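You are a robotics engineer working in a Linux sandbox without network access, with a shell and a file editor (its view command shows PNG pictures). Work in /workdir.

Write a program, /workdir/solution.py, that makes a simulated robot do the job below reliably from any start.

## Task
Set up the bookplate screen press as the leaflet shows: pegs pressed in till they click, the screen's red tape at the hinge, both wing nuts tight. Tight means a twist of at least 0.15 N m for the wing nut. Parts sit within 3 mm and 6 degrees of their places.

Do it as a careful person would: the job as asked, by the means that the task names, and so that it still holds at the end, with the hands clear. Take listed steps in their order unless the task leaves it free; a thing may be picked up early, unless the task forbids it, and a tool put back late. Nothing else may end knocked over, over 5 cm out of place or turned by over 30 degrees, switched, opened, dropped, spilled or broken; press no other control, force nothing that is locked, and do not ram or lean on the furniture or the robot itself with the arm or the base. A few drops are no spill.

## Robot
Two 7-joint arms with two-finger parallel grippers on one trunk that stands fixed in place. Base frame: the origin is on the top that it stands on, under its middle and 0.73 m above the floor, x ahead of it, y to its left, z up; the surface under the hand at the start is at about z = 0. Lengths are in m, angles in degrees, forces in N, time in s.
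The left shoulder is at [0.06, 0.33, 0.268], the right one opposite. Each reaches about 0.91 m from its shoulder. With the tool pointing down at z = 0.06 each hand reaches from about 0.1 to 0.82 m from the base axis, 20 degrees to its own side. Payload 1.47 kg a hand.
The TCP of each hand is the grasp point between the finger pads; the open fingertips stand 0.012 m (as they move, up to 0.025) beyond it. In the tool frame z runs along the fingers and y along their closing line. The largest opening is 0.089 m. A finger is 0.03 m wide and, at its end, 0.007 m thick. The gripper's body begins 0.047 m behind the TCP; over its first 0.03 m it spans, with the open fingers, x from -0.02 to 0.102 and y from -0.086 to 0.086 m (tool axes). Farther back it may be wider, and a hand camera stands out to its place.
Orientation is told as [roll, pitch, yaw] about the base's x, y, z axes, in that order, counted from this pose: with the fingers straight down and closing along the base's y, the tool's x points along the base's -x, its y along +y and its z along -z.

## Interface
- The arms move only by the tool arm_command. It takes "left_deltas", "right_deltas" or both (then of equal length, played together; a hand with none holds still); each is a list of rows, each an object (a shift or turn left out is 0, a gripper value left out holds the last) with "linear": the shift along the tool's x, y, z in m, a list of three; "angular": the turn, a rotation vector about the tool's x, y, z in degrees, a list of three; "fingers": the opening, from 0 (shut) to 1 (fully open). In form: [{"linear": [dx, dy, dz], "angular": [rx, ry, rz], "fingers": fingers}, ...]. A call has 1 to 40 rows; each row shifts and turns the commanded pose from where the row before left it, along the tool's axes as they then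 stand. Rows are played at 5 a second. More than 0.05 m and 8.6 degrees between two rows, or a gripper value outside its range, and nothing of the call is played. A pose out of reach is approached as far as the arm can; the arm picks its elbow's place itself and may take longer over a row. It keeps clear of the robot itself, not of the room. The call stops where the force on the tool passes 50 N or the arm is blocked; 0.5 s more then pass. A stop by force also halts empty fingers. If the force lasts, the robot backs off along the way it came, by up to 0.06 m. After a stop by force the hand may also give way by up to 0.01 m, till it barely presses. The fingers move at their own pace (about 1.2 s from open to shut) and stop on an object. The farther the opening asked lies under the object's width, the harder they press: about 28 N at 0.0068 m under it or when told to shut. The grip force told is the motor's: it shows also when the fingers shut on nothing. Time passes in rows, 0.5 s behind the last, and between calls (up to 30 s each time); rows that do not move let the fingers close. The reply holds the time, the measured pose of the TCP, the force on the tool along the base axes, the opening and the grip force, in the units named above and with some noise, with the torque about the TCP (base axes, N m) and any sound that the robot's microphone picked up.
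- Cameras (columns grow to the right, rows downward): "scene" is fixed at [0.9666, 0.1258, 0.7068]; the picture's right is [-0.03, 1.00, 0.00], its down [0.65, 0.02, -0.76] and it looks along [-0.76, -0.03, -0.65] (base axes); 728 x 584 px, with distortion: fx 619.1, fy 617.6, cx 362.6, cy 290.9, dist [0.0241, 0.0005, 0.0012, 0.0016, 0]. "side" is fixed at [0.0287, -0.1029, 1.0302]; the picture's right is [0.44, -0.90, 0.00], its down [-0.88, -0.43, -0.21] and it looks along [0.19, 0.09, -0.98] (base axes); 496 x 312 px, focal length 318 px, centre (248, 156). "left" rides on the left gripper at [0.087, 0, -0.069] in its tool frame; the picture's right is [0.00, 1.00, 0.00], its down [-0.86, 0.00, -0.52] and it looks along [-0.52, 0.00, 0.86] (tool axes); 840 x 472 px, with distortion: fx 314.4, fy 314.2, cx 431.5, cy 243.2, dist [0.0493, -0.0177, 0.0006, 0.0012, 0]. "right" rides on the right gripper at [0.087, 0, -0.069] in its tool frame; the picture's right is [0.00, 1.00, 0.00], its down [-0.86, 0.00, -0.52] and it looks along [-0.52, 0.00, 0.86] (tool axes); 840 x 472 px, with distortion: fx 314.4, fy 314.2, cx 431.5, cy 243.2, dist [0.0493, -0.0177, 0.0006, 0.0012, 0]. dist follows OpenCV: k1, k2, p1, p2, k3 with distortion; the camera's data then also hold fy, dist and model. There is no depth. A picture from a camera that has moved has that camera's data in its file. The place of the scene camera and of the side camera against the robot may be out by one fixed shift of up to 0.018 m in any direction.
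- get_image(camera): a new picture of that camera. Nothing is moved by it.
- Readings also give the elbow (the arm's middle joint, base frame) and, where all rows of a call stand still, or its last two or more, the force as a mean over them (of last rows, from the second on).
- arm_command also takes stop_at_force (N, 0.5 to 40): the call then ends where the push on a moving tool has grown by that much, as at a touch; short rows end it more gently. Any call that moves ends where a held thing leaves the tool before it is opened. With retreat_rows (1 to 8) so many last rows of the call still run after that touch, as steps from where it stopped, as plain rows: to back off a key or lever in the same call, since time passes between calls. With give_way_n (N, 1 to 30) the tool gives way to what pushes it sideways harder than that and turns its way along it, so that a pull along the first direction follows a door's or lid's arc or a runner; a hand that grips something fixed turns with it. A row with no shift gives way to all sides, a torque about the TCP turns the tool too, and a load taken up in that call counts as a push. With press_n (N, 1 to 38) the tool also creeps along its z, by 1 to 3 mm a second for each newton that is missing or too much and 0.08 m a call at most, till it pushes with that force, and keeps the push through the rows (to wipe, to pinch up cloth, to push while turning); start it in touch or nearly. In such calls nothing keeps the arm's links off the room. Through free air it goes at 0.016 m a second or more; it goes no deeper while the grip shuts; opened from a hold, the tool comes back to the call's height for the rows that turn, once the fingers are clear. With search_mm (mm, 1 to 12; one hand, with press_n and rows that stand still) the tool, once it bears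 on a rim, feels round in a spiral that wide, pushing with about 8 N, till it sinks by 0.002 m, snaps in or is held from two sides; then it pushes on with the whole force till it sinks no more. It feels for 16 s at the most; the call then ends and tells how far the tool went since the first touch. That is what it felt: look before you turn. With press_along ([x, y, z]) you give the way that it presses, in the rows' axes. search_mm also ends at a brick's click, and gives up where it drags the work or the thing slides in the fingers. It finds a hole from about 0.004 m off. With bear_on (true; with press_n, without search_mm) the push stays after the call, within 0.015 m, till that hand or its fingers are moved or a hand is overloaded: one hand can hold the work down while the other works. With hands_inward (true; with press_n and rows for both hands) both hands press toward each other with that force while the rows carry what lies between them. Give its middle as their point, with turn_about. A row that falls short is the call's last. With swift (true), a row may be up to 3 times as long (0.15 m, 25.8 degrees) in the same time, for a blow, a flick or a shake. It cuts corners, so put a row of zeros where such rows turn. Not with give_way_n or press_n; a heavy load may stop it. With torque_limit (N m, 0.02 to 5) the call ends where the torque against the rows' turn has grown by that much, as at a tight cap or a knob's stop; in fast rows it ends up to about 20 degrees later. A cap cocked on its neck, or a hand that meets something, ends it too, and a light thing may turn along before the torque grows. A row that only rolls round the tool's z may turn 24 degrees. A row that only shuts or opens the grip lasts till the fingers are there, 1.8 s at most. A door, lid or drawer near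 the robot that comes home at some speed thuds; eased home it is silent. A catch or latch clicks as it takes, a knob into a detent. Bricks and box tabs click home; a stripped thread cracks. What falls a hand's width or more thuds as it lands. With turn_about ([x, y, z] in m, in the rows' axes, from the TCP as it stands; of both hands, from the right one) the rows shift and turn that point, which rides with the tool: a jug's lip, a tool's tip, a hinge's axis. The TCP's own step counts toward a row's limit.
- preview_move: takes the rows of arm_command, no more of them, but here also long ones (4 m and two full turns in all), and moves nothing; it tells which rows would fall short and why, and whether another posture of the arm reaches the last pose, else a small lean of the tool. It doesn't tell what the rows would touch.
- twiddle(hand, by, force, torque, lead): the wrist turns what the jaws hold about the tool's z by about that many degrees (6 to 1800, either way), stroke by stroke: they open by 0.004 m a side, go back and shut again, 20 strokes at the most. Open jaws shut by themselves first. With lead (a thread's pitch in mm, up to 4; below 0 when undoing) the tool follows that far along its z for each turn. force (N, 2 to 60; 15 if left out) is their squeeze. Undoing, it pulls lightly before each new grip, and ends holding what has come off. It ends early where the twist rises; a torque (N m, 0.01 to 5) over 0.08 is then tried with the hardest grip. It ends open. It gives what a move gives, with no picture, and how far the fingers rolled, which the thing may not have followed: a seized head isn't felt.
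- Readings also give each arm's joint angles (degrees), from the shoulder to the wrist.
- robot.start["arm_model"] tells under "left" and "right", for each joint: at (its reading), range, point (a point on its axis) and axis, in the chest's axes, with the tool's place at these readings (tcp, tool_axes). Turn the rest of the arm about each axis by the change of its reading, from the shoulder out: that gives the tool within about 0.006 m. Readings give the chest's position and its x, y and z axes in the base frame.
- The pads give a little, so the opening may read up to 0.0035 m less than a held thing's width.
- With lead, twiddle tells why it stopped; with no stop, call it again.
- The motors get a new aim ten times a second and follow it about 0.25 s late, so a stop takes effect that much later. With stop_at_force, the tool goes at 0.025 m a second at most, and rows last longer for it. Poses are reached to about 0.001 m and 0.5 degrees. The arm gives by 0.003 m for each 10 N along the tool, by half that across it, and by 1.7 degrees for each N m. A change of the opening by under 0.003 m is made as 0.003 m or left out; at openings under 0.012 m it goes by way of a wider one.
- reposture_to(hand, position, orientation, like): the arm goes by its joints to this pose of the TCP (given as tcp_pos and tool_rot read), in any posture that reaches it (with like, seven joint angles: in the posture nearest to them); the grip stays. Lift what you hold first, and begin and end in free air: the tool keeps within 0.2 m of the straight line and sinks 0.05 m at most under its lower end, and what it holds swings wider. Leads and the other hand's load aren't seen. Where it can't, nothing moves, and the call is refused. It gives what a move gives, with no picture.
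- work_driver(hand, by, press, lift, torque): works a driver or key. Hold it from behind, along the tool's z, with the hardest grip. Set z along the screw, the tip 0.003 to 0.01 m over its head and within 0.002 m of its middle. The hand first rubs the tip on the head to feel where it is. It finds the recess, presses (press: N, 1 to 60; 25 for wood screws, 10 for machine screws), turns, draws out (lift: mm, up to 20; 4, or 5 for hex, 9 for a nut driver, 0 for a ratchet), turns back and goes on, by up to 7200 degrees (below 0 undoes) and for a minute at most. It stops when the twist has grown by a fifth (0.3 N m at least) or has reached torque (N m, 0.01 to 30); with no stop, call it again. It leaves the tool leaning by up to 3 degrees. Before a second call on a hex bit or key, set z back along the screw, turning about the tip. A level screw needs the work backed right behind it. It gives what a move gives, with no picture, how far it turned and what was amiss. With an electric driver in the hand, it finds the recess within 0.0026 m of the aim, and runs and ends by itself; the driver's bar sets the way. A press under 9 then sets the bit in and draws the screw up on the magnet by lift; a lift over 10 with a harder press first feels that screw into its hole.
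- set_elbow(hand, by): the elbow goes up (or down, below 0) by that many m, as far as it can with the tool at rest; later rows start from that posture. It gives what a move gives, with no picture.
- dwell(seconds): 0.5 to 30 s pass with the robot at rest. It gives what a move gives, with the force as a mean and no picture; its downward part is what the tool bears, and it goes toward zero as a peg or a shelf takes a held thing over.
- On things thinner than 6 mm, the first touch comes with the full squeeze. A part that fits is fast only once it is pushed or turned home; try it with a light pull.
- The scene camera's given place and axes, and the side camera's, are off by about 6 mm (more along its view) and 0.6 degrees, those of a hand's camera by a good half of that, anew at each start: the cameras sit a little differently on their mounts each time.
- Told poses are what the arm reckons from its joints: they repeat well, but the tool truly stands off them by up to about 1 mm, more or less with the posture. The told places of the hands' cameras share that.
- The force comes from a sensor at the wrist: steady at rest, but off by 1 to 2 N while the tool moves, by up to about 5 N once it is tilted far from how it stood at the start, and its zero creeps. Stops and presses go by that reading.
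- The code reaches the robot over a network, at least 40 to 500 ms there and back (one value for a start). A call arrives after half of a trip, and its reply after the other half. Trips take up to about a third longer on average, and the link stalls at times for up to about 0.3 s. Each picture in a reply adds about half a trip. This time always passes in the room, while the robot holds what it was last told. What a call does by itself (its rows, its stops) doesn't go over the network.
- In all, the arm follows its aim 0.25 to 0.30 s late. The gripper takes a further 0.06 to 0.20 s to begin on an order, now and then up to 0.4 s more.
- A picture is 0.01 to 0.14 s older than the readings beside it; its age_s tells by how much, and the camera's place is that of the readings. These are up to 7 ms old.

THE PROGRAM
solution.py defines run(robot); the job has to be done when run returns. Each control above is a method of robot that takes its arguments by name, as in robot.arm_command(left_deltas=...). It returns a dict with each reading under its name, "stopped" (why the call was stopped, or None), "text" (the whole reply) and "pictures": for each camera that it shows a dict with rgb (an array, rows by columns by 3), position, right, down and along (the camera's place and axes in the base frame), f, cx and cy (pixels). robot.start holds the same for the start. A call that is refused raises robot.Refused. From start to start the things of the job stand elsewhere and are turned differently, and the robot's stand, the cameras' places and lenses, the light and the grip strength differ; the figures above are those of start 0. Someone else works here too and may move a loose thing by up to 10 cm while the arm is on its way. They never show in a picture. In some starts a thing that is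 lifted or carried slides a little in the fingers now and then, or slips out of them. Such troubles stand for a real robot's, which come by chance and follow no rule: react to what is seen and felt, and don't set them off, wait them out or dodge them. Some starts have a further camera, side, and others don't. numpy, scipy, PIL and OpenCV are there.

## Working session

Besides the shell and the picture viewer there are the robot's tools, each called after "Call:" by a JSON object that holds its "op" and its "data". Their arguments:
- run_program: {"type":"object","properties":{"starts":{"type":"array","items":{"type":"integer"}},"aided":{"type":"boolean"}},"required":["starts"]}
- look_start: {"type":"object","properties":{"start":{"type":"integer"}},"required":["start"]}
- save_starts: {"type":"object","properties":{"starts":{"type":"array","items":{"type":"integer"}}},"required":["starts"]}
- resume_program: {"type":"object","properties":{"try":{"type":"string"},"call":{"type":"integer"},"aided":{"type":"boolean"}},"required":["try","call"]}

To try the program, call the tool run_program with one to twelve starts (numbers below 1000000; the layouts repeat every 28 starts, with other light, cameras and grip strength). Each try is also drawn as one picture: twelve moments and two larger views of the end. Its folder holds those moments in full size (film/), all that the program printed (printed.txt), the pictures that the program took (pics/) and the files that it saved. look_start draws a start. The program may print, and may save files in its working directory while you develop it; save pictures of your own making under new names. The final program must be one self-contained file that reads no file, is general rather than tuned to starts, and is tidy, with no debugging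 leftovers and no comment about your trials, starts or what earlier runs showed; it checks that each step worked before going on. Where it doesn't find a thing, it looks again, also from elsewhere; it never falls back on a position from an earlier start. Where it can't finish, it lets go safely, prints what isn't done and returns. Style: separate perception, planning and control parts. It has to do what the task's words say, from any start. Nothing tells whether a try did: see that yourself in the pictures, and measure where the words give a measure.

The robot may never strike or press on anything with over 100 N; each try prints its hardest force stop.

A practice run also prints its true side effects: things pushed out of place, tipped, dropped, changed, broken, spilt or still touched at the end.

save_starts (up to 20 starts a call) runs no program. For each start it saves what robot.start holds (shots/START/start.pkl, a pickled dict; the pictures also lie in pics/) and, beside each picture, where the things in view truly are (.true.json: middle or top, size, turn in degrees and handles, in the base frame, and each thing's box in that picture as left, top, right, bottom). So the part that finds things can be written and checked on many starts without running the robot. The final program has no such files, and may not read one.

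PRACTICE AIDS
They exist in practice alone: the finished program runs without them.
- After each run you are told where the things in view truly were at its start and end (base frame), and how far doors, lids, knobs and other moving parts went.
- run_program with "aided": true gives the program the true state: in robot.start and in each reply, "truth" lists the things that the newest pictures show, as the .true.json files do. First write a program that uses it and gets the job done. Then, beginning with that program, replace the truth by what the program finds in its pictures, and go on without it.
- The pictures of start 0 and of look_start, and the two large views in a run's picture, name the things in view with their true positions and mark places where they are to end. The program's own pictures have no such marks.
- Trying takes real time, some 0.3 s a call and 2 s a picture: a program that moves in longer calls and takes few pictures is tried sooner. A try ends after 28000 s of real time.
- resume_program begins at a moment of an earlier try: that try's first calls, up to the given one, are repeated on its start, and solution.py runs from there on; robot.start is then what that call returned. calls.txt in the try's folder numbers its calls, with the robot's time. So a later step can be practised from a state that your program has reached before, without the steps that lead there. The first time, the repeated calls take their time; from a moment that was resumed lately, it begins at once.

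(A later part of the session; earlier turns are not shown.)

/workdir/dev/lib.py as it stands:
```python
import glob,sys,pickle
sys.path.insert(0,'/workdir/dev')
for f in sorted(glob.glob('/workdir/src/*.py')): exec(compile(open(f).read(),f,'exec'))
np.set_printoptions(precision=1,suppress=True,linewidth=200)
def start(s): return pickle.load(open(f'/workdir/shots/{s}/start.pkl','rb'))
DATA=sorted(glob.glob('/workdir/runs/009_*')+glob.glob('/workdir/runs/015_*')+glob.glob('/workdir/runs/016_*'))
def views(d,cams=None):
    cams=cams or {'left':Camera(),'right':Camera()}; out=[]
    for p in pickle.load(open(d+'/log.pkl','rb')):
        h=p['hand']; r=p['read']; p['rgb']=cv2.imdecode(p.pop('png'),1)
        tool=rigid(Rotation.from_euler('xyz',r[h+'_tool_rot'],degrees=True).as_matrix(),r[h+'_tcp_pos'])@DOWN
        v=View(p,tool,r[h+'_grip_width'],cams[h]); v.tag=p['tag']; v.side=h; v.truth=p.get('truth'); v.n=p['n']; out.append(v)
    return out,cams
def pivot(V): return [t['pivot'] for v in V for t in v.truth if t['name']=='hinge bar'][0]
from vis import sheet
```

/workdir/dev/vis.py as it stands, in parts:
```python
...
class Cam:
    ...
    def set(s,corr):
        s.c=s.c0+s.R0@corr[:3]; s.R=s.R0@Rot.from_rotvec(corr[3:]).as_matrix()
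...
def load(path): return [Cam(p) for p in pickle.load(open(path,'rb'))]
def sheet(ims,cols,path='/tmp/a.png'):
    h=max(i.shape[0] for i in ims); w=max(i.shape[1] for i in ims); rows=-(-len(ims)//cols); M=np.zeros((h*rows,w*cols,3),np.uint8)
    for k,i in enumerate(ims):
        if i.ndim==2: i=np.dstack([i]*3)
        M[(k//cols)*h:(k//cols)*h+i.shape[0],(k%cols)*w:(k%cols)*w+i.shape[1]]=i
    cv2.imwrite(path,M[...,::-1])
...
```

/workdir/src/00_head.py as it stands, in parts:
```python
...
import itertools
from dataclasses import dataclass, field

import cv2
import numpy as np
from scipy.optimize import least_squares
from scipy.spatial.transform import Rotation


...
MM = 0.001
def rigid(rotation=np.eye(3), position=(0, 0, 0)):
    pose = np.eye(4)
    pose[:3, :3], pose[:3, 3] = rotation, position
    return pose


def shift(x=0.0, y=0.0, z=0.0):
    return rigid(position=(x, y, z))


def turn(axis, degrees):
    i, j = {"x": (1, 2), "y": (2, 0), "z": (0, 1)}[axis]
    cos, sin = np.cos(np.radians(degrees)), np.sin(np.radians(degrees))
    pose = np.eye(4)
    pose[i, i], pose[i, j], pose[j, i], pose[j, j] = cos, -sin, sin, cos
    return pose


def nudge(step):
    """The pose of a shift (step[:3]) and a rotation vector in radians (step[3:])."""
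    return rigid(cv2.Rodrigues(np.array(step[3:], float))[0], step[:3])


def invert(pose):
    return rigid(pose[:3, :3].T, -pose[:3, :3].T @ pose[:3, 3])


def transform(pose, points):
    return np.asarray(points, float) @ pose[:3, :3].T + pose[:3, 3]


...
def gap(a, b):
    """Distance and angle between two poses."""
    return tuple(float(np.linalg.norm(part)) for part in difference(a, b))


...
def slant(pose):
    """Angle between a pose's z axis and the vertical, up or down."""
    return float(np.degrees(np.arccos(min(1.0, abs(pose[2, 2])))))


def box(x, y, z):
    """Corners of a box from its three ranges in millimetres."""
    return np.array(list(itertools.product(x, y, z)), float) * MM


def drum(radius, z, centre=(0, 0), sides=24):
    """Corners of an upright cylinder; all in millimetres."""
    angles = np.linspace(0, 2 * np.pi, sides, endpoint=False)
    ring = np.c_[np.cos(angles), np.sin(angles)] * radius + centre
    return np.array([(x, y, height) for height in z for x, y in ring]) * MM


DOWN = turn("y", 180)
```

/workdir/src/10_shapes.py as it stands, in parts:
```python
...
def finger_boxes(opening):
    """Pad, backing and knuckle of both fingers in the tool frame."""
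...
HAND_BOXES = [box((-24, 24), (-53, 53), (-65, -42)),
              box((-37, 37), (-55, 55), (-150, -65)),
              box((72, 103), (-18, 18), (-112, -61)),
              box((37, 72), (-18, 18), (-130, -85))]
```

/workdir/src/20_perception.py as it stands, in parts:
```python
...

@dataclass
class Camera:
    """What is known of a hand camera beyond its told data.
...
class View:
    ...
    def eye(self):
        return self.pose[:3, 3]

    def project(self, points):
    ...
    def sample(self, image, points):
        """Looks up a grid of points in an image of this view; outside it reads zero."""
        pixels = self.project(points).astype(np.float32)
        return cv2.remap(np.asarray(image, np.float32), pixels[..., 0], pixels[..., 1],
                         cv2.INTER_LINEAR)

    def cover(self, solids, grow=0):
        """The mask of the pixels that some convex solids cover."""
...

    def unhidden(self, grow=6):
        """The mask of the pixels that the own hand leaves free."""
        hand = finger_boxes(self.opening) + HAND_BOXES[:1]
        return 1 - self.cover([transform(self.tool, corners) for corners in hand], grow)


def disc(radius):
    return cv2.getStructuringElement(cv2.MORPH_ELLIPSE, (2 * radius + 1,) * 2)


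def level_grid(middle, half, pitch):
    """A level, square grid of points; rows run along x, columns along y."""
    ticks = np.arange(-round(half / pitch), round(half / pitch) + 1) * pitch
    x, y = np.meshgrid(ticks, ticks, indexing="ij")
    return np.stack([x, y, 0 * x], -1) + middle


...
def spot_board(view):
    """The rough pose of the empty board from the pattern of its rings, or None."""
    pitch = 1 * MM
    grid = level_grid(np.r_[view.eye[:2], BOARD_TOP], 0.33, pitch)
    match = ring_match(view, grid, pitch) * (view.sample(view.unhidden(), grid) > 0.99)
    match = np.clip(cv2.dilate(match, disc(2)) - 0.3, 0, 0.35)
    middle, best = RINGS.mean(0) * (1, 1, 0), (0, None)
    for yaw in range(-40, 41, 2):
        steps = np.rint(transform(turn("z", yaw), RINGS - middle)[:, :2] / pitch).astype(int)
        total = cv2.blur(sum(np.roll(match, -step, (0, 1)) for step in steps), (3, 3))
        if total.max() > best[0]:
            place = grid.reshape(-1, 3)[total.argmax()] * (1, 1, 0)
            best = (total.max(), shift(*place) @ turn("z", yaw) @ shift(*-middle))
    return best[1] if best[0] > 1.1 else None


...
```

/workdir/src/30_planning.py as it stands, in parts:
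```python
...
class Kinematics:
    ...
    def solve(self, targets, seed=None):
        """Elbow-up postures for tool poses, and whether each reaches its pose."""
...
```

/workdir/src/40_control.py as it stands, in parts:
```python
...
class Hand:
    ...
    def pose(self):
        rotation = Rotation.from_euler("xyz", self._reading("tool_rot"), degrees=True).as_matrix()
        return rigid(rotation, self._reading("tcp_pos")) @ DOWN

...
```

```bash
cd /workdir; ls runs; du -sh runs; df -h /workdir | tail -1; python3 -c "
import pickle
L=pickle.load(open('runs/016_start69/log.pkl','rb'))
print(len(L)); 
for p in L: print(p['n'],p['hand'],p['tag'] if isinstance(p['tag'],str) else p['tag'][:2])
for t in L[-1]['truth']: print(t)
"
```

```text
002_start1
004_start0
005_start0
006_start0
007_start0
008_start0
009_start31
009_start32
009_start33
010_start0
011_start0
012_start0
013_start0
014_start0
015_start34
015_start38
015_start41
015_start48
016_start36
016_start39
016_start44
016_start66
016_start69
778M	runs
/dev/vda        252G  2.4G   79G   3% /
45
7 left survey
10 right survey
13 left survey
16 left survey
19 left survey
23 right survey
26 right survey
30 left cal
33 left cal
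36 left cal
39 left cal
42 left cal
45 left ('part', 'teal platen')
48 left ('part', 'teal platen')
51 left ('part', 'black rest peg')
54 left ('part', 'black rest peg')
57 left ('part', 'red clamp jaw')
60 left ('part', 'red clamp jaw')
64 left ('part', 'red clamp jaw')
67 left ('part', 'red clamp jaw')
71 left ('part', 'bookplate screen')
74 left ('part', 'bookplate screen')
77 left ('part', 'wing nut')
80 left ('part', 'wing nut')
85 right cal
88 right cal
91 right cal
94 right cal
97 right cal
100 right ('part', 'black rest peg')
103 right ('part', 'black rest peg')
106 right ('part', 'yellow register peg')
109 right ('part', 'yellow register peg')
112 right ('part', 'yellow register peg')
115 right ('part', 'yellow register peg')
118 right ('part', 'yellow register peg')
121 right ('part', 'yellow register peg')
124 right ('part', 'white spacer')
127 right ('part', 'white spacer')
130 right ('part', 'wing nut')
133 right ('part', 'wing nut')
137 right ('part', 'small squeegee')
140 right ('part', 'small squeegee')
143 right ('part', 'white spacer')
146 right ('part', 'white spacer')
{'name': 'teal platen', 'centre': [0.09, 0.466, 0.006], 'size': [0.092, 0.058, 0.012], 'yaw': 151.0, 'tilt': 0, 'foot_top_z': [0.0, 0.012]}
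{'name': 'bookplate screen', 'centre': [0.346, 0.432, 0.01], 'size': [0.17, 0.15, 0.02], 'yaw': -79.0, 'tilt': 0, 'foot_top_z': [0.0, 0.02]}
{'name': 'red clamp jaw', 'centre': [0.232, 0.57, 0.005], 'size': [0.024, 0.054, 0.028], 'yaw': -11.0, 'tilt': 23, 'foot_top_z': [-0.018, 0.029]}
{'name': 'white spacer', 'centre': [0.528, -0.147, 0.005], 'size': [0.016, 0.015, 0.009], 'yaw': 118.0, 'tilt': 0, 'foot_top_z': [0.0, 0.009]}
{'name': 'red clamp jaw', 'centre': [0.295, 0.614, 0.005], 'size': [0.024, 0.054, 0.028], 'yaw': -156.0, 'tilt': 23, 'foot_top_z': [-0.018, 0.029]}
{'name': 'white spacer', 'centre': [0.411, -0.124, 0.005], 'size': [0.016, 0.015, 0.009], 'yaw': -1.0, 'tilt': 0, 'foot_top_z': [0.0, 0.009]}
{'name': 'small squeegee', 'centre': [0.493, -0.135, 0.01], 'size': [0.016, 0.09, 0.052], 'yaw': -54.0, 'tilt': 95, 'foot_top_z': [0.0, 0.02]}
{'name': 'yellow register peg', 'centre': [0.273, -0.019, 0.016], 'size': [0.014, 0.014, 0.023], 'yaw': -98.0, 'tilt': 0, 'foot_top_z': [0.004, 0.027]}
{'name': 'yellow register peg', 'centre': [0.266, -0.062, 0.016], 'size': [0.014, 0.014, 0.023], 'yaw': -98.0, 'tilt': 0, 'foot_top_z': [0.004, 0.027]}
{'name': 'yellow register peg', 'centre': [0.26, -0.106, 0.016], 'size': [0.014, 0.014, 0.023], 'yaw': -98.0, 'tilt': 0, 'foot_top_z': [0.004, 0.027]}
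{'name': 'black rest peg', 'centre': [0.114, 0.03, 0.008], 'size': [0.016, 0.016, 0.024], 'yaw': 8.0, 'tilt': 90, 'foot_top_z': [0.0, 0.016]}
{'name': 'black rest peg', 'centre': [0.072, -0.043, 0.008], 'size': [0.016, 0.016, 0.024], 'yaw': 83.0, 'tilt': 90, 'foot_top_z': [0.0, 0.016]}
{'name': 'wing nut', 'centre': [0.41, 0.003, 0.007], 'size': [0.014, 0.036, 0.02], 'yaw': 46.0, 'tilt': 90, 'foot_top_z': [0.0, 0.014]}
{'name': 'wing nut', 'centre': [0.421, -0.066, 0.007], 'size': [0.014, 0.036, 0.02], 'yaw': -161.0, 'tilt': 90, 'foot_top_z': [0.0, 0.014]}
{'name': 'jaw rest', 'centre': [0.207, 0.4, 0.013], 'size': [0.124, 0.06, 0.026], 'yaw': -90.0, 'tilt': 0, 'foot_top_z': [0.0, 0.026]}
{'name': 'peg rack', 'centre': [0.255, -0.085, 0.011], 'size': [0.18, 0.116, 0.021], 'yaw': -98.0, 'tilt': 0, 'foot_top_z': [0.0, 0.021]}
```

View /workdir/start0/pics/000_scene.png

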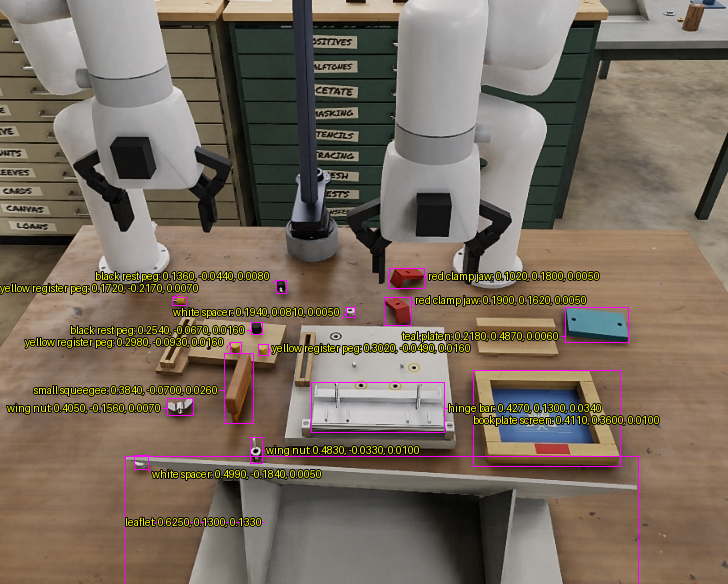

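```bash
cd /workdir; cat > dev/lib2.py <<'E'
exec(open('/workdir/dev/lib.py').read())
CAL=pickle.load(open('/workdir/dev/cal.pkl','rb'))
def cviews(d):
    cams={h:Camera(*CAL[(d,h)][:2]) for h in('left','right') if (d,h) in CAL}
    ok=set(cams); cams={h:cams.get(h,Camera()) for h in('left','right')}
    V,_=views(d,cams); return [v for v in V if v.side in ok]
def facing(v,P,size,px):
    d=np.array(P)-v.eye; d/=np.linalg.norm(d); a=np.cross(d,[0,0,1.])
    a=a/np.linalg.norm(a) if np.linalg.norm(a)>0.1 else -v.pose[:3,0]; b=np.cross(d,a)
    t=(np.arange(px)-(px-1)/2)*size/px
    return np.array(P)+t[None,:,None]*a+t[:,None,None]*b
def crop(v,P,size,px,im=None):
    return np.clip(v.sample(v.rgb if im is None else im,facing(v,P,size,px)),0,255).astype(np.uint8)
def alltruth(V):
    T={}
    for v in V:
        for t in v.truth: T.setdefault((t['name'],tuple(np.round(np.array(t['centre'][:2])/.008))),t)
    out=[]
    for t in T.values():
        if not any(o['name']==t['name'] and np.linalg.norm(np.subtract(o['centre'],t['centre']))<.006 for o in out): out.append(t)
    return out
E
cat > /tmp/t.py <<'E'
exec(open('/workdir/dev/lib2.py').read())
print(list(CAL)[:2])
rows={k:[] for k in('yellow','black','wing','spacer','jaw','squeegee','platen')}
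for d in DATA:
    V=cviews(d); got={k:0 for k in rows}
    for v in V:
        if v.tag[0]=='part':
            for k in rows:
                if k in v.tag[1] and got[k]<1:
                    got[k]+=1; im=v.rgb*(190/v.camera.white)
                    rows[k].append(crop(v,v.tag[2],{'jaw':.08,'squeegee':.13,'platen':.13}.get(k,.05),130,im))
    for k in rows:
        if not got[k]: rows[k].append(np.zeros((130,130,3),np.uint8))
sheet(sum(rows.values(),[]),12)
E
python3 /tmp/t.py
```

```text
[('/workdir/runs/009_start31', 'left'), ('/workdir/runs/009_start32', 'left')]
```

View /tmp/a.png

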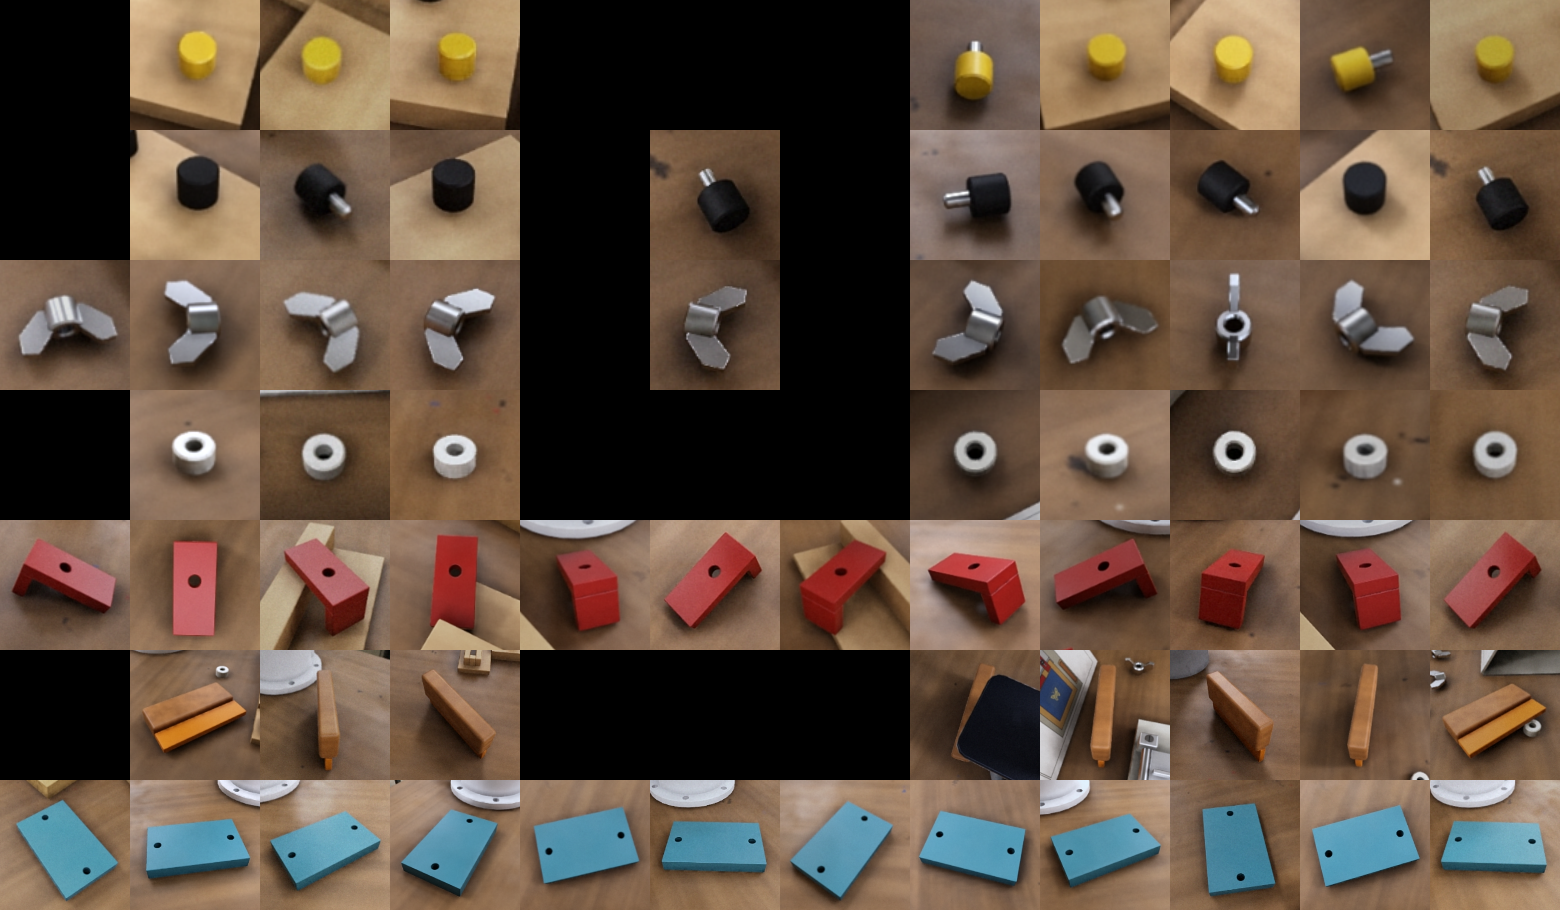

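```bash
cd /workdir
cat > /tmp/t.py <<'E'
exec(open('/workdir/dev/lib2.py').read())
d=DATA[9]; V=[v for v in cviews(d) if v.tag=='cal']
ims=[]
for v in V[:4]:
    B=CAL[(d,v.side)][2]
    ims.append(crop(v,transform(B,(-.1,-.01,.02)),.33,700))
sheet(ims,2)
E
python3 /tmp/t.py
```

```text
(no output)
```

View /tmp/a.png

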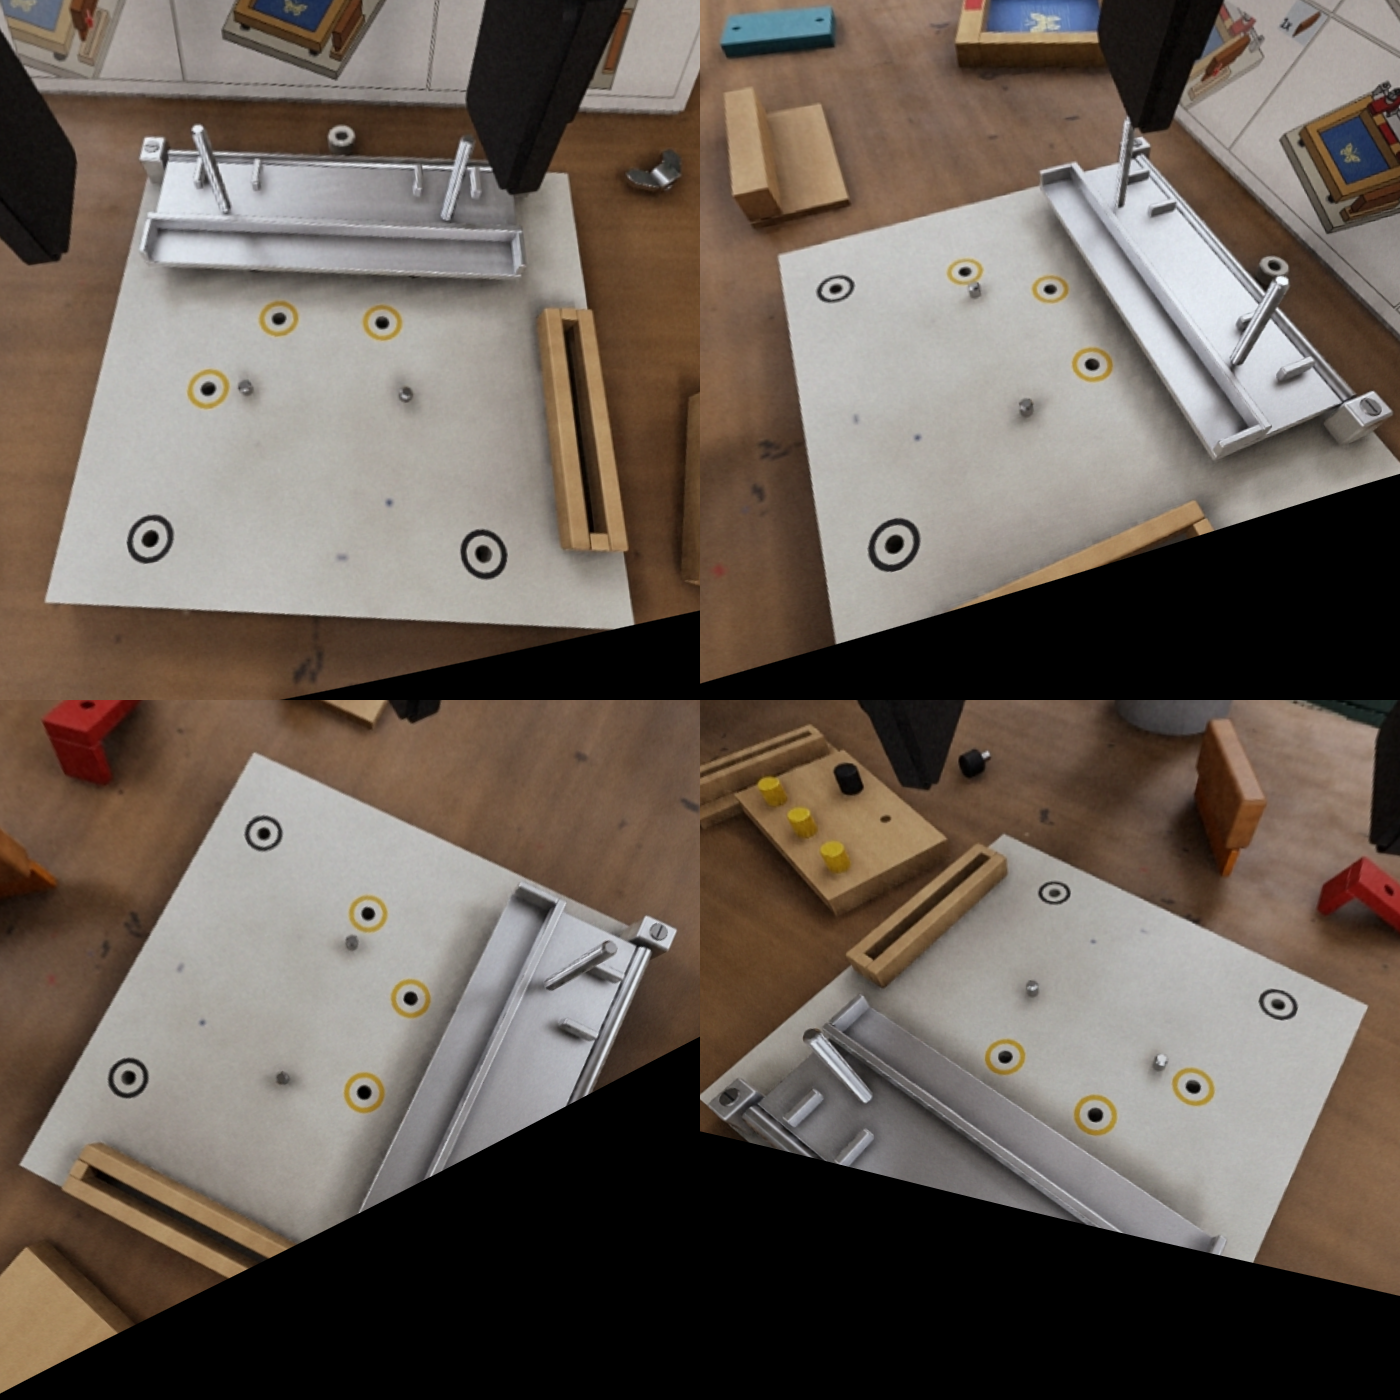

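```bash
cd /workdir; python3 - <<'E'
s=open('src/00_head.py').read()
s=s.replace("from scipy.optimize import least_squares\n","from scipy.optimize import least_squares\nfrom scipy.spatial import ConvexHull\n")
s=s.replace("from dataclasses import dataclass, field\n","from dataclasses import dataclass, field\nfrom functools import cached_property\n")
s=s.replace('''DOWN = turn("y", 180)
''','''def spot(radius, z, centre=(0, 0)):
    """Corners of an almost flat disc that stands for the mouth of a hole; in millimetres."""
    return np.vstack([drum(radius, [z], centre), np.array([*centre, z + 0.05]) * MM])


DOWN = turn("y", 180)


class Shape:
    """A body made of painted convex solids, with sample points on its edges and faces."""

    def __init__(self, spacing, *solids):
        self.solids = [corners for _, corners in solids]
        self.corners = np.vstack(self.solids)
        self.middle = (self.corners.min(0) + self.corners.max(0)) / 2
        self.radius = np.linalg.norm(self.corners - self.middle, axis=1).max()
        hulls = [ConvexHull(corners) for corners in self.solids]
        planes = [np.unique(hull.equations.round(6), axis=0) for hull in hulls]
        self.planes = np.vstack(planes)
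        self.groups = np.cumsum([0] + [len(group) for group in planes[:-1]])
        edges = np.array([row for hull in hulls for row in self._edges(hull, spacing * MM)])
        self.points, self.tangents, self.sides = edges[:, 0], edges[:, 1], edges[:, 2:]
        self.creased = (edges[:, 2] * edges[:, 3]).sum(1) < 0.5
        self.dabs = {}
        for (paint, _), hull in zip(solids, hulls):
            if paint:
                self.dabs[paint] = np.vstack([self.dabs.get(paint, np.zeros((0, 3))),
                                              self._dabs(hull, 2 * spacing * MM)])

    @staticmethod
    def _edges(hull, spacing):
        for face, neighbours in enumerate(hull.neighbors):
            for opposite, other in enumerate(neighbours):
                sides = hull.equations[[face, other], :3]
                if other > face and sides[0] @ sides[1] < 0.995:
                    a, b = hull.points[np.delete(hull.simplices[face], opposite)]
                    length = np.linalg.norm(b - a)
                    count = max(1, round(length / spacing))
                    for share in (np.arange(count) + 0.5) / count:
                        yield a + share * (b - a), (b - a) / length, *sides

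    @staticmethod
    def _dabs(hull, spacing):
        triangles = hull.points[hull.simplices]
        spans = triangles[:, 1:] - triangles[:, :1]
        areas = np.linalg.norm(np.cross(spans[:, 0], spans[:, 1]), axis=1)
        random, count = np.random.default_rng(0), int(hull.area / spacing ** 2) + 1
        faces = random.choice(len(areas), count, p=areas / areas.sum())
        points = np.einsum("ni,nij->nj", random.dirichlet((1, 1, 1), count), triangles[faces])
        return points + 0.1 * MM * hull.equations[faces, :3]

    def hides(self, points, eye):
        """Which points this body hides from an eye; both are given in its own frame."""
        here = points @ self.planes[:, :3].T + self.planes[:, 3]
        there = self.planes[:, :3] @ eye + self.planes[:, 3]
        crossing = here / np.where(here == there, 1e-9, here - there)
        enters = np.where(here > 0, np.where(there > 0, 2, crossing), 0)
        leaves = np.where((here <= 0) & (there > 0), crossing, 1)
        return (np.maximum.reduceat(enters, self.groups, axis=1)
                < np.minimum.reduceat(leaves, self.groups, axis=1)).any(1)

    def outline(self, eye):
        """The indices of the edge points that show from an eye."""
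        facing = np.einsum("nij,nj->ni", self.sides, eye - self.points) > 0
        drawn = np.flatnonzero(np.where(facing.all(1), self.creased, facing.any(1)))
        lifted = self.points[drawn] + 0.2 * MM * self.sides[drawn].sum(1)
        return drawn[~self.hides(lifted, eye)]
''')
open('src/00_head.py','w').write(s)

s=open('src/20_perception.py').read()
s=s.replace('''    def unhidden(self, grow=6):
        """The mask of the pixels that the own hand leaves free."""
        hand = finger_boxes(self.opening) + HAND_BOXES[:1]
        return 1 - self.cover([transform(self.tool, corners) for corners in hand], grow)
''','''    @cached_property
    def free(self):
        """The mask of the pixels that the own hand leaves free."""
        hand = finger_boxes(self.opening) + HAND_BOXES[:1]
        mask = 1 - self.cover([transform(self.tool, corners) for corners in hand], 3)
        return np.pad(mask[3:-3, 3:-3], 3)

    @cached_property
    def tones(self):
        """The picture, a little smoothed, with the dark tones spread out."""
        return cv2.GaussianBlur(np.float32(self.rgb / self.camera.white) ** 0.7, (0, 0), 0.6)

    @cached_property
    def edges(self):
        """How sharp an edge runs through each pixel, as a vector at twice its normal's angle."""
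        dx, dy = (cv2.Scharr(self.tones, -1, *order) / 32 for order in ((1, 0), (0, 1)))
        doubled = np.dstack([(dx * dx - dy * dy).sum(2), (2 * dx * dy).sum(2)])
        return doubled / (np.linalg.norm(doubled, axis=2, keepdims=True) + EDGE_STEP ** 2)

    @cached_property
    def paints(self):
        """A mask for each paint."""
        balanced = cv2.GaussianBlur(np.float32(self.rgb / self.camera.white), (0, 0), 0.7)
        hue, saturation, value = cv2.split(cv2.cvtColor(balanced, cv2.COLOR_RGB2HSV))
        return {name: np.float32(((hue - hues[0]) % 360 <= hues[1] - hues[0])
                                 & (saturations[0] <= saturation) & (saturation <= saturations[1])
                                 & (values[0] <= value) & (value <= values[1]))
                for name, (hues, saturations, values) in PAINTS.items()}
''')
s=s.replace('''        pixels = self.project(points).astype(np.float32)
        return cv2.remap(np.asarray(image, np.float32), pixels[..., 0], pixels[..., 1],
                         cv2.INTER_LINEAR)
''','''        return look_up(image, self.project(points))
''')
s=s.replace('''def disc(radius):''','''def look_up(image, pixels):
    """Reads an image at a grid of pixels; outside it reads zero."""
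    return cv2.remap(np.asarray(image, np.float32), np.float32(pixels), None, cv2.INTER_LINEAR)


def disc(radius):''')
s=s.replace("view.unhidden()","view.free")
s=s.replace('''@dataclass
class Camera:''','''EDGE_STEP = 0.03

# Ranges of hue, saturation and value, with the press board as white.
PAINTS = {"yellow": ((40, 66), (0.62, 1), (0.35, 9)),
          "black": ((0, 360), (0, 0.5), (0, 0.3)),
          "red": ((340, 372), (0.45, 1), (0.2, 9)),
          "teal": ((175, 205), (0.3, 1), (0.2, 9)),
          "blue": ((205, 235), (0.25, 1), (0.2, 9)),
          "white": ((0, 360), (0, 0.16), (0.6, 9)),
          "steel": ((0, 360), (0, 0.24), (0.3, 9)),
          "pine": ((28, 44), (0.3, 0.7), (0.4, 9)),
          "beech": ((18, 34), (0.5, 0.9), (0.3, 9)),
          "orange": ((20, 40), (0.75, 1), (0.3, 9))}


@dataclass
class Camera:''')
open('src/20_perception.py','w').write(s)
E
cat > src/22_fit.py <<'E'


class Sketch:
    """How a shape at some pose would look in a view, given the bodies that may hide it."""

    def __init__(self, view, shape, pose, others=()):
        self.view, self.shape, self.pose, self.others = view, shape, pose, others
        self.eye = transform(invert(pose), view.eye)
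        drawn = shape.outline(self.eye)
        self.drawn = drawn[self._shown(shape.points[drawn])]
        self.points = transform(pose, shape.points[self.drawn])
        self.pixels = view.project(self.points)
        ahead = view.project(self.points + MM * shape.tangents[self.drawn] @ pose[:3, :3].T)
        along = ahead - self.pixels
        lengths = np.linalg.norm(along, axis=1) + 1e-9
        self.along = along / lengths[:, None]
        self.across = self.along[:, ::-1] * (1, -1)
        self.weights = lengths / lengths.max(initial=1e-9)
        self.share = len(self.drawn) / max(1, len(drawn))

    def _shown(self, points):
        if not len(points):
            return np.zeros(0, bool)
        points = transform(self.pose, points)
        shown = self.view.sample(self.view.free, points[None])[0] > 0.99
        for shape, pose in self.others:
            back = invert(pose)
            shown &= ~shape.hides(transform(back, points), transform(back, self.view.eye))
        return shown

    def _moved(self, points, shifts):
        """Pixels of some points, for each of several small shifts."""
        pixels = self.view.project(points + np.vstack([np.zeros(3), MM * np.eye(3)])[:, None])
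        return pixels[0] + np.tensordot(shifts / MM, pixels[1:] - pixels[0], 1)

    def edge_match(self, shifts=np.zeros((1, 3)), edges=None):
        """For each shift of the shape, how well its outline lies on edges of the picture."""
        if not len(self.points):
            return np.zeros(len(shifts))
        x, y = self.across.T
        wanted = np.c_[x * x - y * y, 2 * x * y] * (self.weights / self.weights.sum())[:, None]
        found = look_up(self.view.edges if edges is None else edges,
                        self._moved(self.points, shifts))
        return found.reshape(len(shifts), -1) @ wanted.ravel()

    def paint_match(self, shifts=np.zeros((1, 3))):
        """For each shift of the shape, the share of its surface that has the right colour."""
        total, count = np.zeros(len(shifts)), 0
        for paint, dabs in self.shape.dabs.items():
            dabs = dabs[~self.shape.hides(dabs, self.eye)]
            dabs = dabs[self._shown(dabs)]
            if len(dabs):
                pixels = self._moved(transform(self.pose, dabs), shifts)
                total += look_up(self.view.paints[paint], pixels).sum(1) / len(dabs) ** 0.5
                count += len(dabs) ** 0.5
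        return total / max(1, count)

    def edge_offsets(self, reach):
        """How far across the outline the picture's edge lies at each point, and how clear it is."""
        ticks = np.arange(-np.ceil(4 * reach) - 2, np.ceil(4 * reach) + 3) / 2
        lines = self.pixels[:, None] + self.across[:, None] * ticks[:, None]
        tones = sum(look_up(self.view.tones, lines + side * self.along[:, None])
                    for side in (-1, 0, 1)) / 3
        slopes, ticks = np.linalg.norm(tones[:, 2:] - tones[:, :-2], axis=2), ticks[1:-1]
        before, at, after, ticks = slopes[:, :-2], slopes[:, 1:-1], slopes[:, 2:], ticks[1:-1]
        clear = at ** 2 / (at ** 2 + EDGE_STEP ** 2) * ((at >= before) & (at > after))
        best = (clear * at ** 0.3 * np.exp(-0.5 * (ticks / reach) ** 2)).argmax(1)
        before, at, after, clear = (rows[np.arange(len(best)), best]
                                    for rows in (before, at, after, clear))
        return ticks[best] + (after - before) / np.maximum(8 * at - 4 * (before + after), 1e-6), clear


@dataclass
class Fit:
    """A pose of a shape with how well its edges and its colours agree with the pictures."""
    pose: np.ndarray
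    edge: float
    paint: float
    share: float

    @property
    def score(self):
        return self.edge + 0.5 * self.paint


def judge(shape, pose, views, others=()):
    sketches = [Sketch(view, shape, pose, others) for view in views]
    shares = np.array([sketch.share for sketch in sketches]) + 1e-9
    matches = [(sketch.edge_match()[0], sketch.paint_match()[0]) for sketch in sketches]
    return Fit(pose, *np.average(matches, axis=0, weights=shares), shares.max())


def refine(shape, pose, views, spreads, others=(), axes=np.eye(3), reaches=(3, 2, 1.5, 1, 1)):
    """Moves a shape till its outline lies on the edges in the views.

    The spreads tell how far it may shift (mm) along and turn (degrees) about the given axes.
    """
    frame = rigid(axes, transform(pose, shape.middle))
    units = np.array(spreads) * np.repeat([MM, np.radians(1)], 3)
    held, values = invert(frame) @ pose, np.zeros(6)
    for reach in reaches:
        pose = frame @ nudge(values * units) @ held
        tries = [frame @ nudge((values + 0.01 * step) * units) @ held for step in np.eye(6)]
        slopes, offsets, weights = [], [], []
        for view in views:
            sketch = Sketch(view, shape, pose, others)
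            if len(sketch.points) > 5:
                moved = view.project([transform(t, shape.points[sketch.drawn]) for t in tries])
                slopes.append(100 * ((moved - sketch.pixels) * sketch.across).sum(2).T)
                offset, clear = sketch.edge_offsets(reach)
                offsets.append(offset)
                weights.append(clear * sketch.weights * min(2, 150 / len(offset)))
        if not slopes:
            break
        slopes, offsets, weights = map(np.concatenate, (slopes, offsets, weights))
        step = np.zeros(6)
        for scale in (reach, 0.6 * reach, 0.4 * reach, 0.4 * reach):
            trust = weights / (1 + ((offsets - slopes @ step) / scale) ** 2)
            step = np.linalg.solve(slopes.T * trust @ slopes + np.eye(6),
                                   slopes.T * trust @ offsets - values)
        values += step
    return frame @ nudge(values * units) @ held


def search(shape, poses, views, span, spreads, others=(), keep=4):
    """The best fit among some rough poses, each of which may be off by a level shift of span."""
    blur = max(1 * MM, 0.05 * shape.radius)
    shifts = level_grid(np.zeros(3), span, max(blur, span / 12)).reshape(-1, 3)
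    middle = transform(poses[0], shape.middle)
    fields = [cv2.GaussianBlur(view.edges, (0, 0),
                               blur * view.focus[0] / np.linalg.norm(view.eye - middle))
              for view in views]
    ranked = []
    for pose in poses:
        sketches = [Sketch(view, shape, pose, others) for view in views]
        scores = sum(sketch.share * (sketch.edge_match(shifts, edges)
                                     + 0.5 * sketch.paint_match(shifts))
                     for sketch, edges in zip(sketches, fields))
        scores /= sum(sketch.share for sketch in sketches) + 0.05
        ranked.append((scores.max(), shift(*shifts[scores.argmax()]) @ pose))
    fits, tried = [], []
    for _, pose in sorted(ranked, key=lambda entry: -entry[0]):
        if len(tried) < keep and all(gap(pose, other)[1] > 14 or gap(pose, other)[0] > 3 * blur
                                     for other in tried):
            tried.append(pose)
            fits.append(judge(shape, refine(shape, pose, views, spreads, others), views, others))
    return max(fits, key=lambda fit: fit.score)
E
cat > src/12_parts.py <<'E'


def peg_shape(paint, radius, height):
    return Shape(1.5, (paint, drum(radius, (0, height))), ("steel", drum(3, (-10, 0), sides=12)))


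def wing(side):
    contour = [(5, 6), (9, 4), (16, 9), (18, 19), (11, 18), (5, 11)]
    return np.array([(side * x, y, z) for x, z in contour for y in (-1.25, 1.25)]) * MM


YELLOW_PEG_SHAPE = peg_shape("yellow", 7, 13)
BLACK_PEG_SHAPE = peg_shape("black", 8, 14)
PLATEN_SHAPE = Shape(3, ("teal", box((-29, 29), (-46, 46), (0, 12))),
                     (None, spot(3.3, 12, (0, 36))), (None, spot(3.3, 12, (0, -36))))
SCREEN_SHAPE = Shape(5, ("pine", box((55, 75), (-85, 85), (0, 20))),
                     ("pine", box((-75, -55), (-85, 85), (0, 20))),
                     ("pine", box((-55, 55), (65, 85), (0, 20))),
                     ("pine", box((-55, 55), (-85, -65), (0, 20))),
                     ("blue", box((-55, 55), (-65, 65), (0, 0.5))),
                     ("red", box((56, 74), (-20, 20), (20, 20.2))))
JAW_SHAPE = Shape(2, ("red", box((-27, 27), (-12, 12), (0, 8))),
                  ("red", box((19, 27), (-12, 12), (-20, 0))), (None, spot(3.6, 8)))
SPACER_SHAPE = Shape(1.5, ("white", drum(7.7, (0, 9))), (None, spot(3.5, 9)))
NUT_SHAPE = Shape(1.5, ("steel", drum(7, (0, 11))), ("steel", wing(1)), ("steel", wing(-1)),
                  (None, spot(3, 11)))
SQUEEGEE_SHAPE = Shape(3, ("beech", box((-45, 45), (-8, 8), (20, 52))),
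                       ("orange", box((-44, 44), (-2.5, 2.5), (0, 20))))
E
cat >> dev/lib2.py <<'E'
def overlay(v,shape,pose,size,px,others=(),P=None,dots=True):
    P=transform(pose,shape.middle) if P is None else np.array(P); g=facing(v,P,size,px); im=np.clip(cv2.remap(np.float32(v.rgb*(190/v.camera.white)),np.float32(v.project(g)),None,cv2.INTER_CUBIC),0,255).astype(np.uint8)
    if not dots: return im
    sk=Sketch(v,shape,pose,others); a=(g[0,1]-g[0,0]); b=(g[1,0]-g[0,0]); d=P-v.eye; Q=sk.points-v.eye; Q=Q*((d@d)/(Q@d))[:,None]-d
    uv=np.c_[Q@a/(a@a),Q@b/(b@b)]+(px-1)/2
    for p in uv: cv2.circle(im,tuple(np.int32(p*16).tolist()),10,(0,255,0),-1,cv2.LINE_AA,4)
    return im
def partviews(d):
    G={}
    for v in cviews(d):
        if v.tag[0]=='part': G.setdefault((v.tag[1],tuple(v.tag[2])),[]).append(v)
    return [(k[0],[t for t in alltruth(V) if t['name']==k[0] and np.linalg.norm(np.subtract(t['centre'],k[1]))<.004],V) for k,V in G.items()]
E
cat > /tmp/t.py <<'E'
exec(open('/workdir/dev/lib2.py').read())
import time
SH={'yellow':YELLOW_PEG_SHAPE,'black':BLACK_PEG_SHAPE,'platen':PLATEN_SHAPE,'screen':SCREEN_SHAPE,'jaw':JAW_SHAPE,'spacer':SPACER_SHAPE,'wing':NUT_SHAPE,'squeegee':SQUEEGEE_SHAPE}
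out=[]
for d in DATA:
  for name,T,V in partviews(d):
    if not T or len(V)<2: continue
    t=T[0]; k=[k for k in SH if k in name][0]; sh=SH[k]
    tl=t['tilt']; R=turn('x',tl) if k in('wing','squeegee') else turn('y',-tl if k=='jaw' else tl)
    poses=[shift(*t['centre'])@turn('z',y)@R@shift(*-sh.middle) for y in range(0,360 if tl or k not in('yellow','black','spacer') else 1,10)]
    t0=time.time(); f=search(sh,poses,V,.005,(5,5,3,3,3,10))
    out.append((d,k,[v.n for v in V],f.pose,f.edge,f.paint,t))
    print(d[-2:],k,tl,(transform(f.pose,sh.middle)-t['centre'])*1e3,'%.0f e%.2f p%.2f %.1fs'%(slant(f.pose),f.edge,f.paint,time.time()-t0)) if d in DATA[1:3] else 0
pickle.dump(out,open('/workdir/dev/fits.pkl','wb'))
E
time python3 /tmp/t.py
```

```text
32 platen 0 [-0.1 -0.3 -0.7] 0 e0.93 p0.96 0.3s
32 jaw 23 [-0.2  1.1 -0.2] 24 e0.81 p0.97 0.3s
32 screen 0 [-0.   0.4 -0.5] 0 e0.89 p0.85 0.4s
32 jaw 23 [ 0.  -1.3  0.1] 23 e0.83 p0.98 0.2s
32 squeegee 90 [ 0.2 -0.   1. ] 88 e0.68 p0.45 0.3s
32 spacer 0 [ 0.3 -0.4  1.1] 4 e0.80 p0.68 0.2s
32 black 0 [-1.   0.8  0.4] 0 e0.75 p0.47 0.2s
32 black 0 [-1.2  0.8  0.6] 2 e0.76 p0.47 0.2s
32 yellow 0 [-1.6 -0.2 -0.3] 4 e0.78 p0.67 0.2s
32 yellow 0 [-1.   0.5 -0.1] 2 e0.80 p0.52 0.2s
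32 spacer 0 [-1.6  1.5  1.5] 4 e0.95 p0.84 0.2s
32 yellow 90 [-1.6 -0.1 -1. ] 88 e0.66 p0.71 0.3s
32 wing 90 [-1.3  0.4  1.1] 85 e0.55 p0.84 0.3s
33 platen 0 [-0.8  0.3 -0.3] 0 e0.89 p0.92 0.3s
33 jaw 0 [-0.9  1.6 -1.2] 1 e0.66 p0.46 0.3s
33 screen 0 [0.2 0.7 0.1] 0 e0.88 p0.81 0.4s
33 spacer 0 [-2.2  0.4  1.7] 4 e0.93 p0.59 0.2s
33 spacer 0 [-1.1  0.6  0.5] 9 e0.96 p0.73 0.2s
33 squeegee 0 [-1.9 -0.6 -3.4] 1 e0.62 p0.51 0.3s
33 jaw 23 [ 0.3  0.8 -0.7] 23 e0.74 p0.97 0.3s
33 black 90 [ 0.8  1.4 -1.1] 88 e0.59 p0.74 0.3s
33 black 0 [ 0.3  0.2 -2. ] 1 e0.81 p0.58 0.2s
33 yellow 0 [ 1.   1.2 -1.6] 2 e0.78 p0.59 0.2s
33 yellow 0 [ 1.   0.2 -2.4] 4 e0.86 p0.88 0.2s
33 yellow 0 [ 1.4  0.4 -0.9] 5 e0.80 p0.60 0.1s
33 wing 90 [ 1.   0.3 -0.3] 89 e0.52 p0.84 0.3s
33 wing 90 [0.9 0.8 0. ] 85 e0.41 p0.84 0.3s
real	0m33.406s
user	0m32.499s
sys	0m1.099s
```

```bash
cd /workdir; cat > dev/showfits.py <<'E'
exec(open('/workdir/dev/lib2.py').read())
SH={'yellow':YELLOW_PEG_SHAPE,'black':BLACK_PEG_SHAPE,'platen':PLATEN_SHAPE,'screen':SCREEN_SHAPE,'jaw':JAW_SHAPE,'spacer':SPACER_SHAPE,'wing':NUT_SHAPE,'squeegee':SQUEEGEE_SHAPE}
F=pickle.load(open('/workdir/dev/fits.pkl','rb'))
_c={}
def VV(d,ns):
    if d not in _c: _c[d]={v.n:v for v in cviews(d)}
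    return [_c[d][n] for n in ns]
E
cat > /tmp/t.py <<'E'
exec(open('/workdir/dev/showfits.py').read())
ims=[]
for k,sel in (('wing',[0,3,6,9,12,13]),('jaw',[0,5]),('squeegee',[0,2]),('screen',[1]),('black',[2])):
    G=[f for f in F if f[1]==k]
    for i in sel:
        d,_,ns,pose,e,p,t=G[i]
        for v in VV(d,ns): ims.append(overlay(v,SH[k],pose,SH[k].radius*2.2,260))
sheet(ims,6)
E
python3 /tmp/t.py
```

```text
(no output)
```

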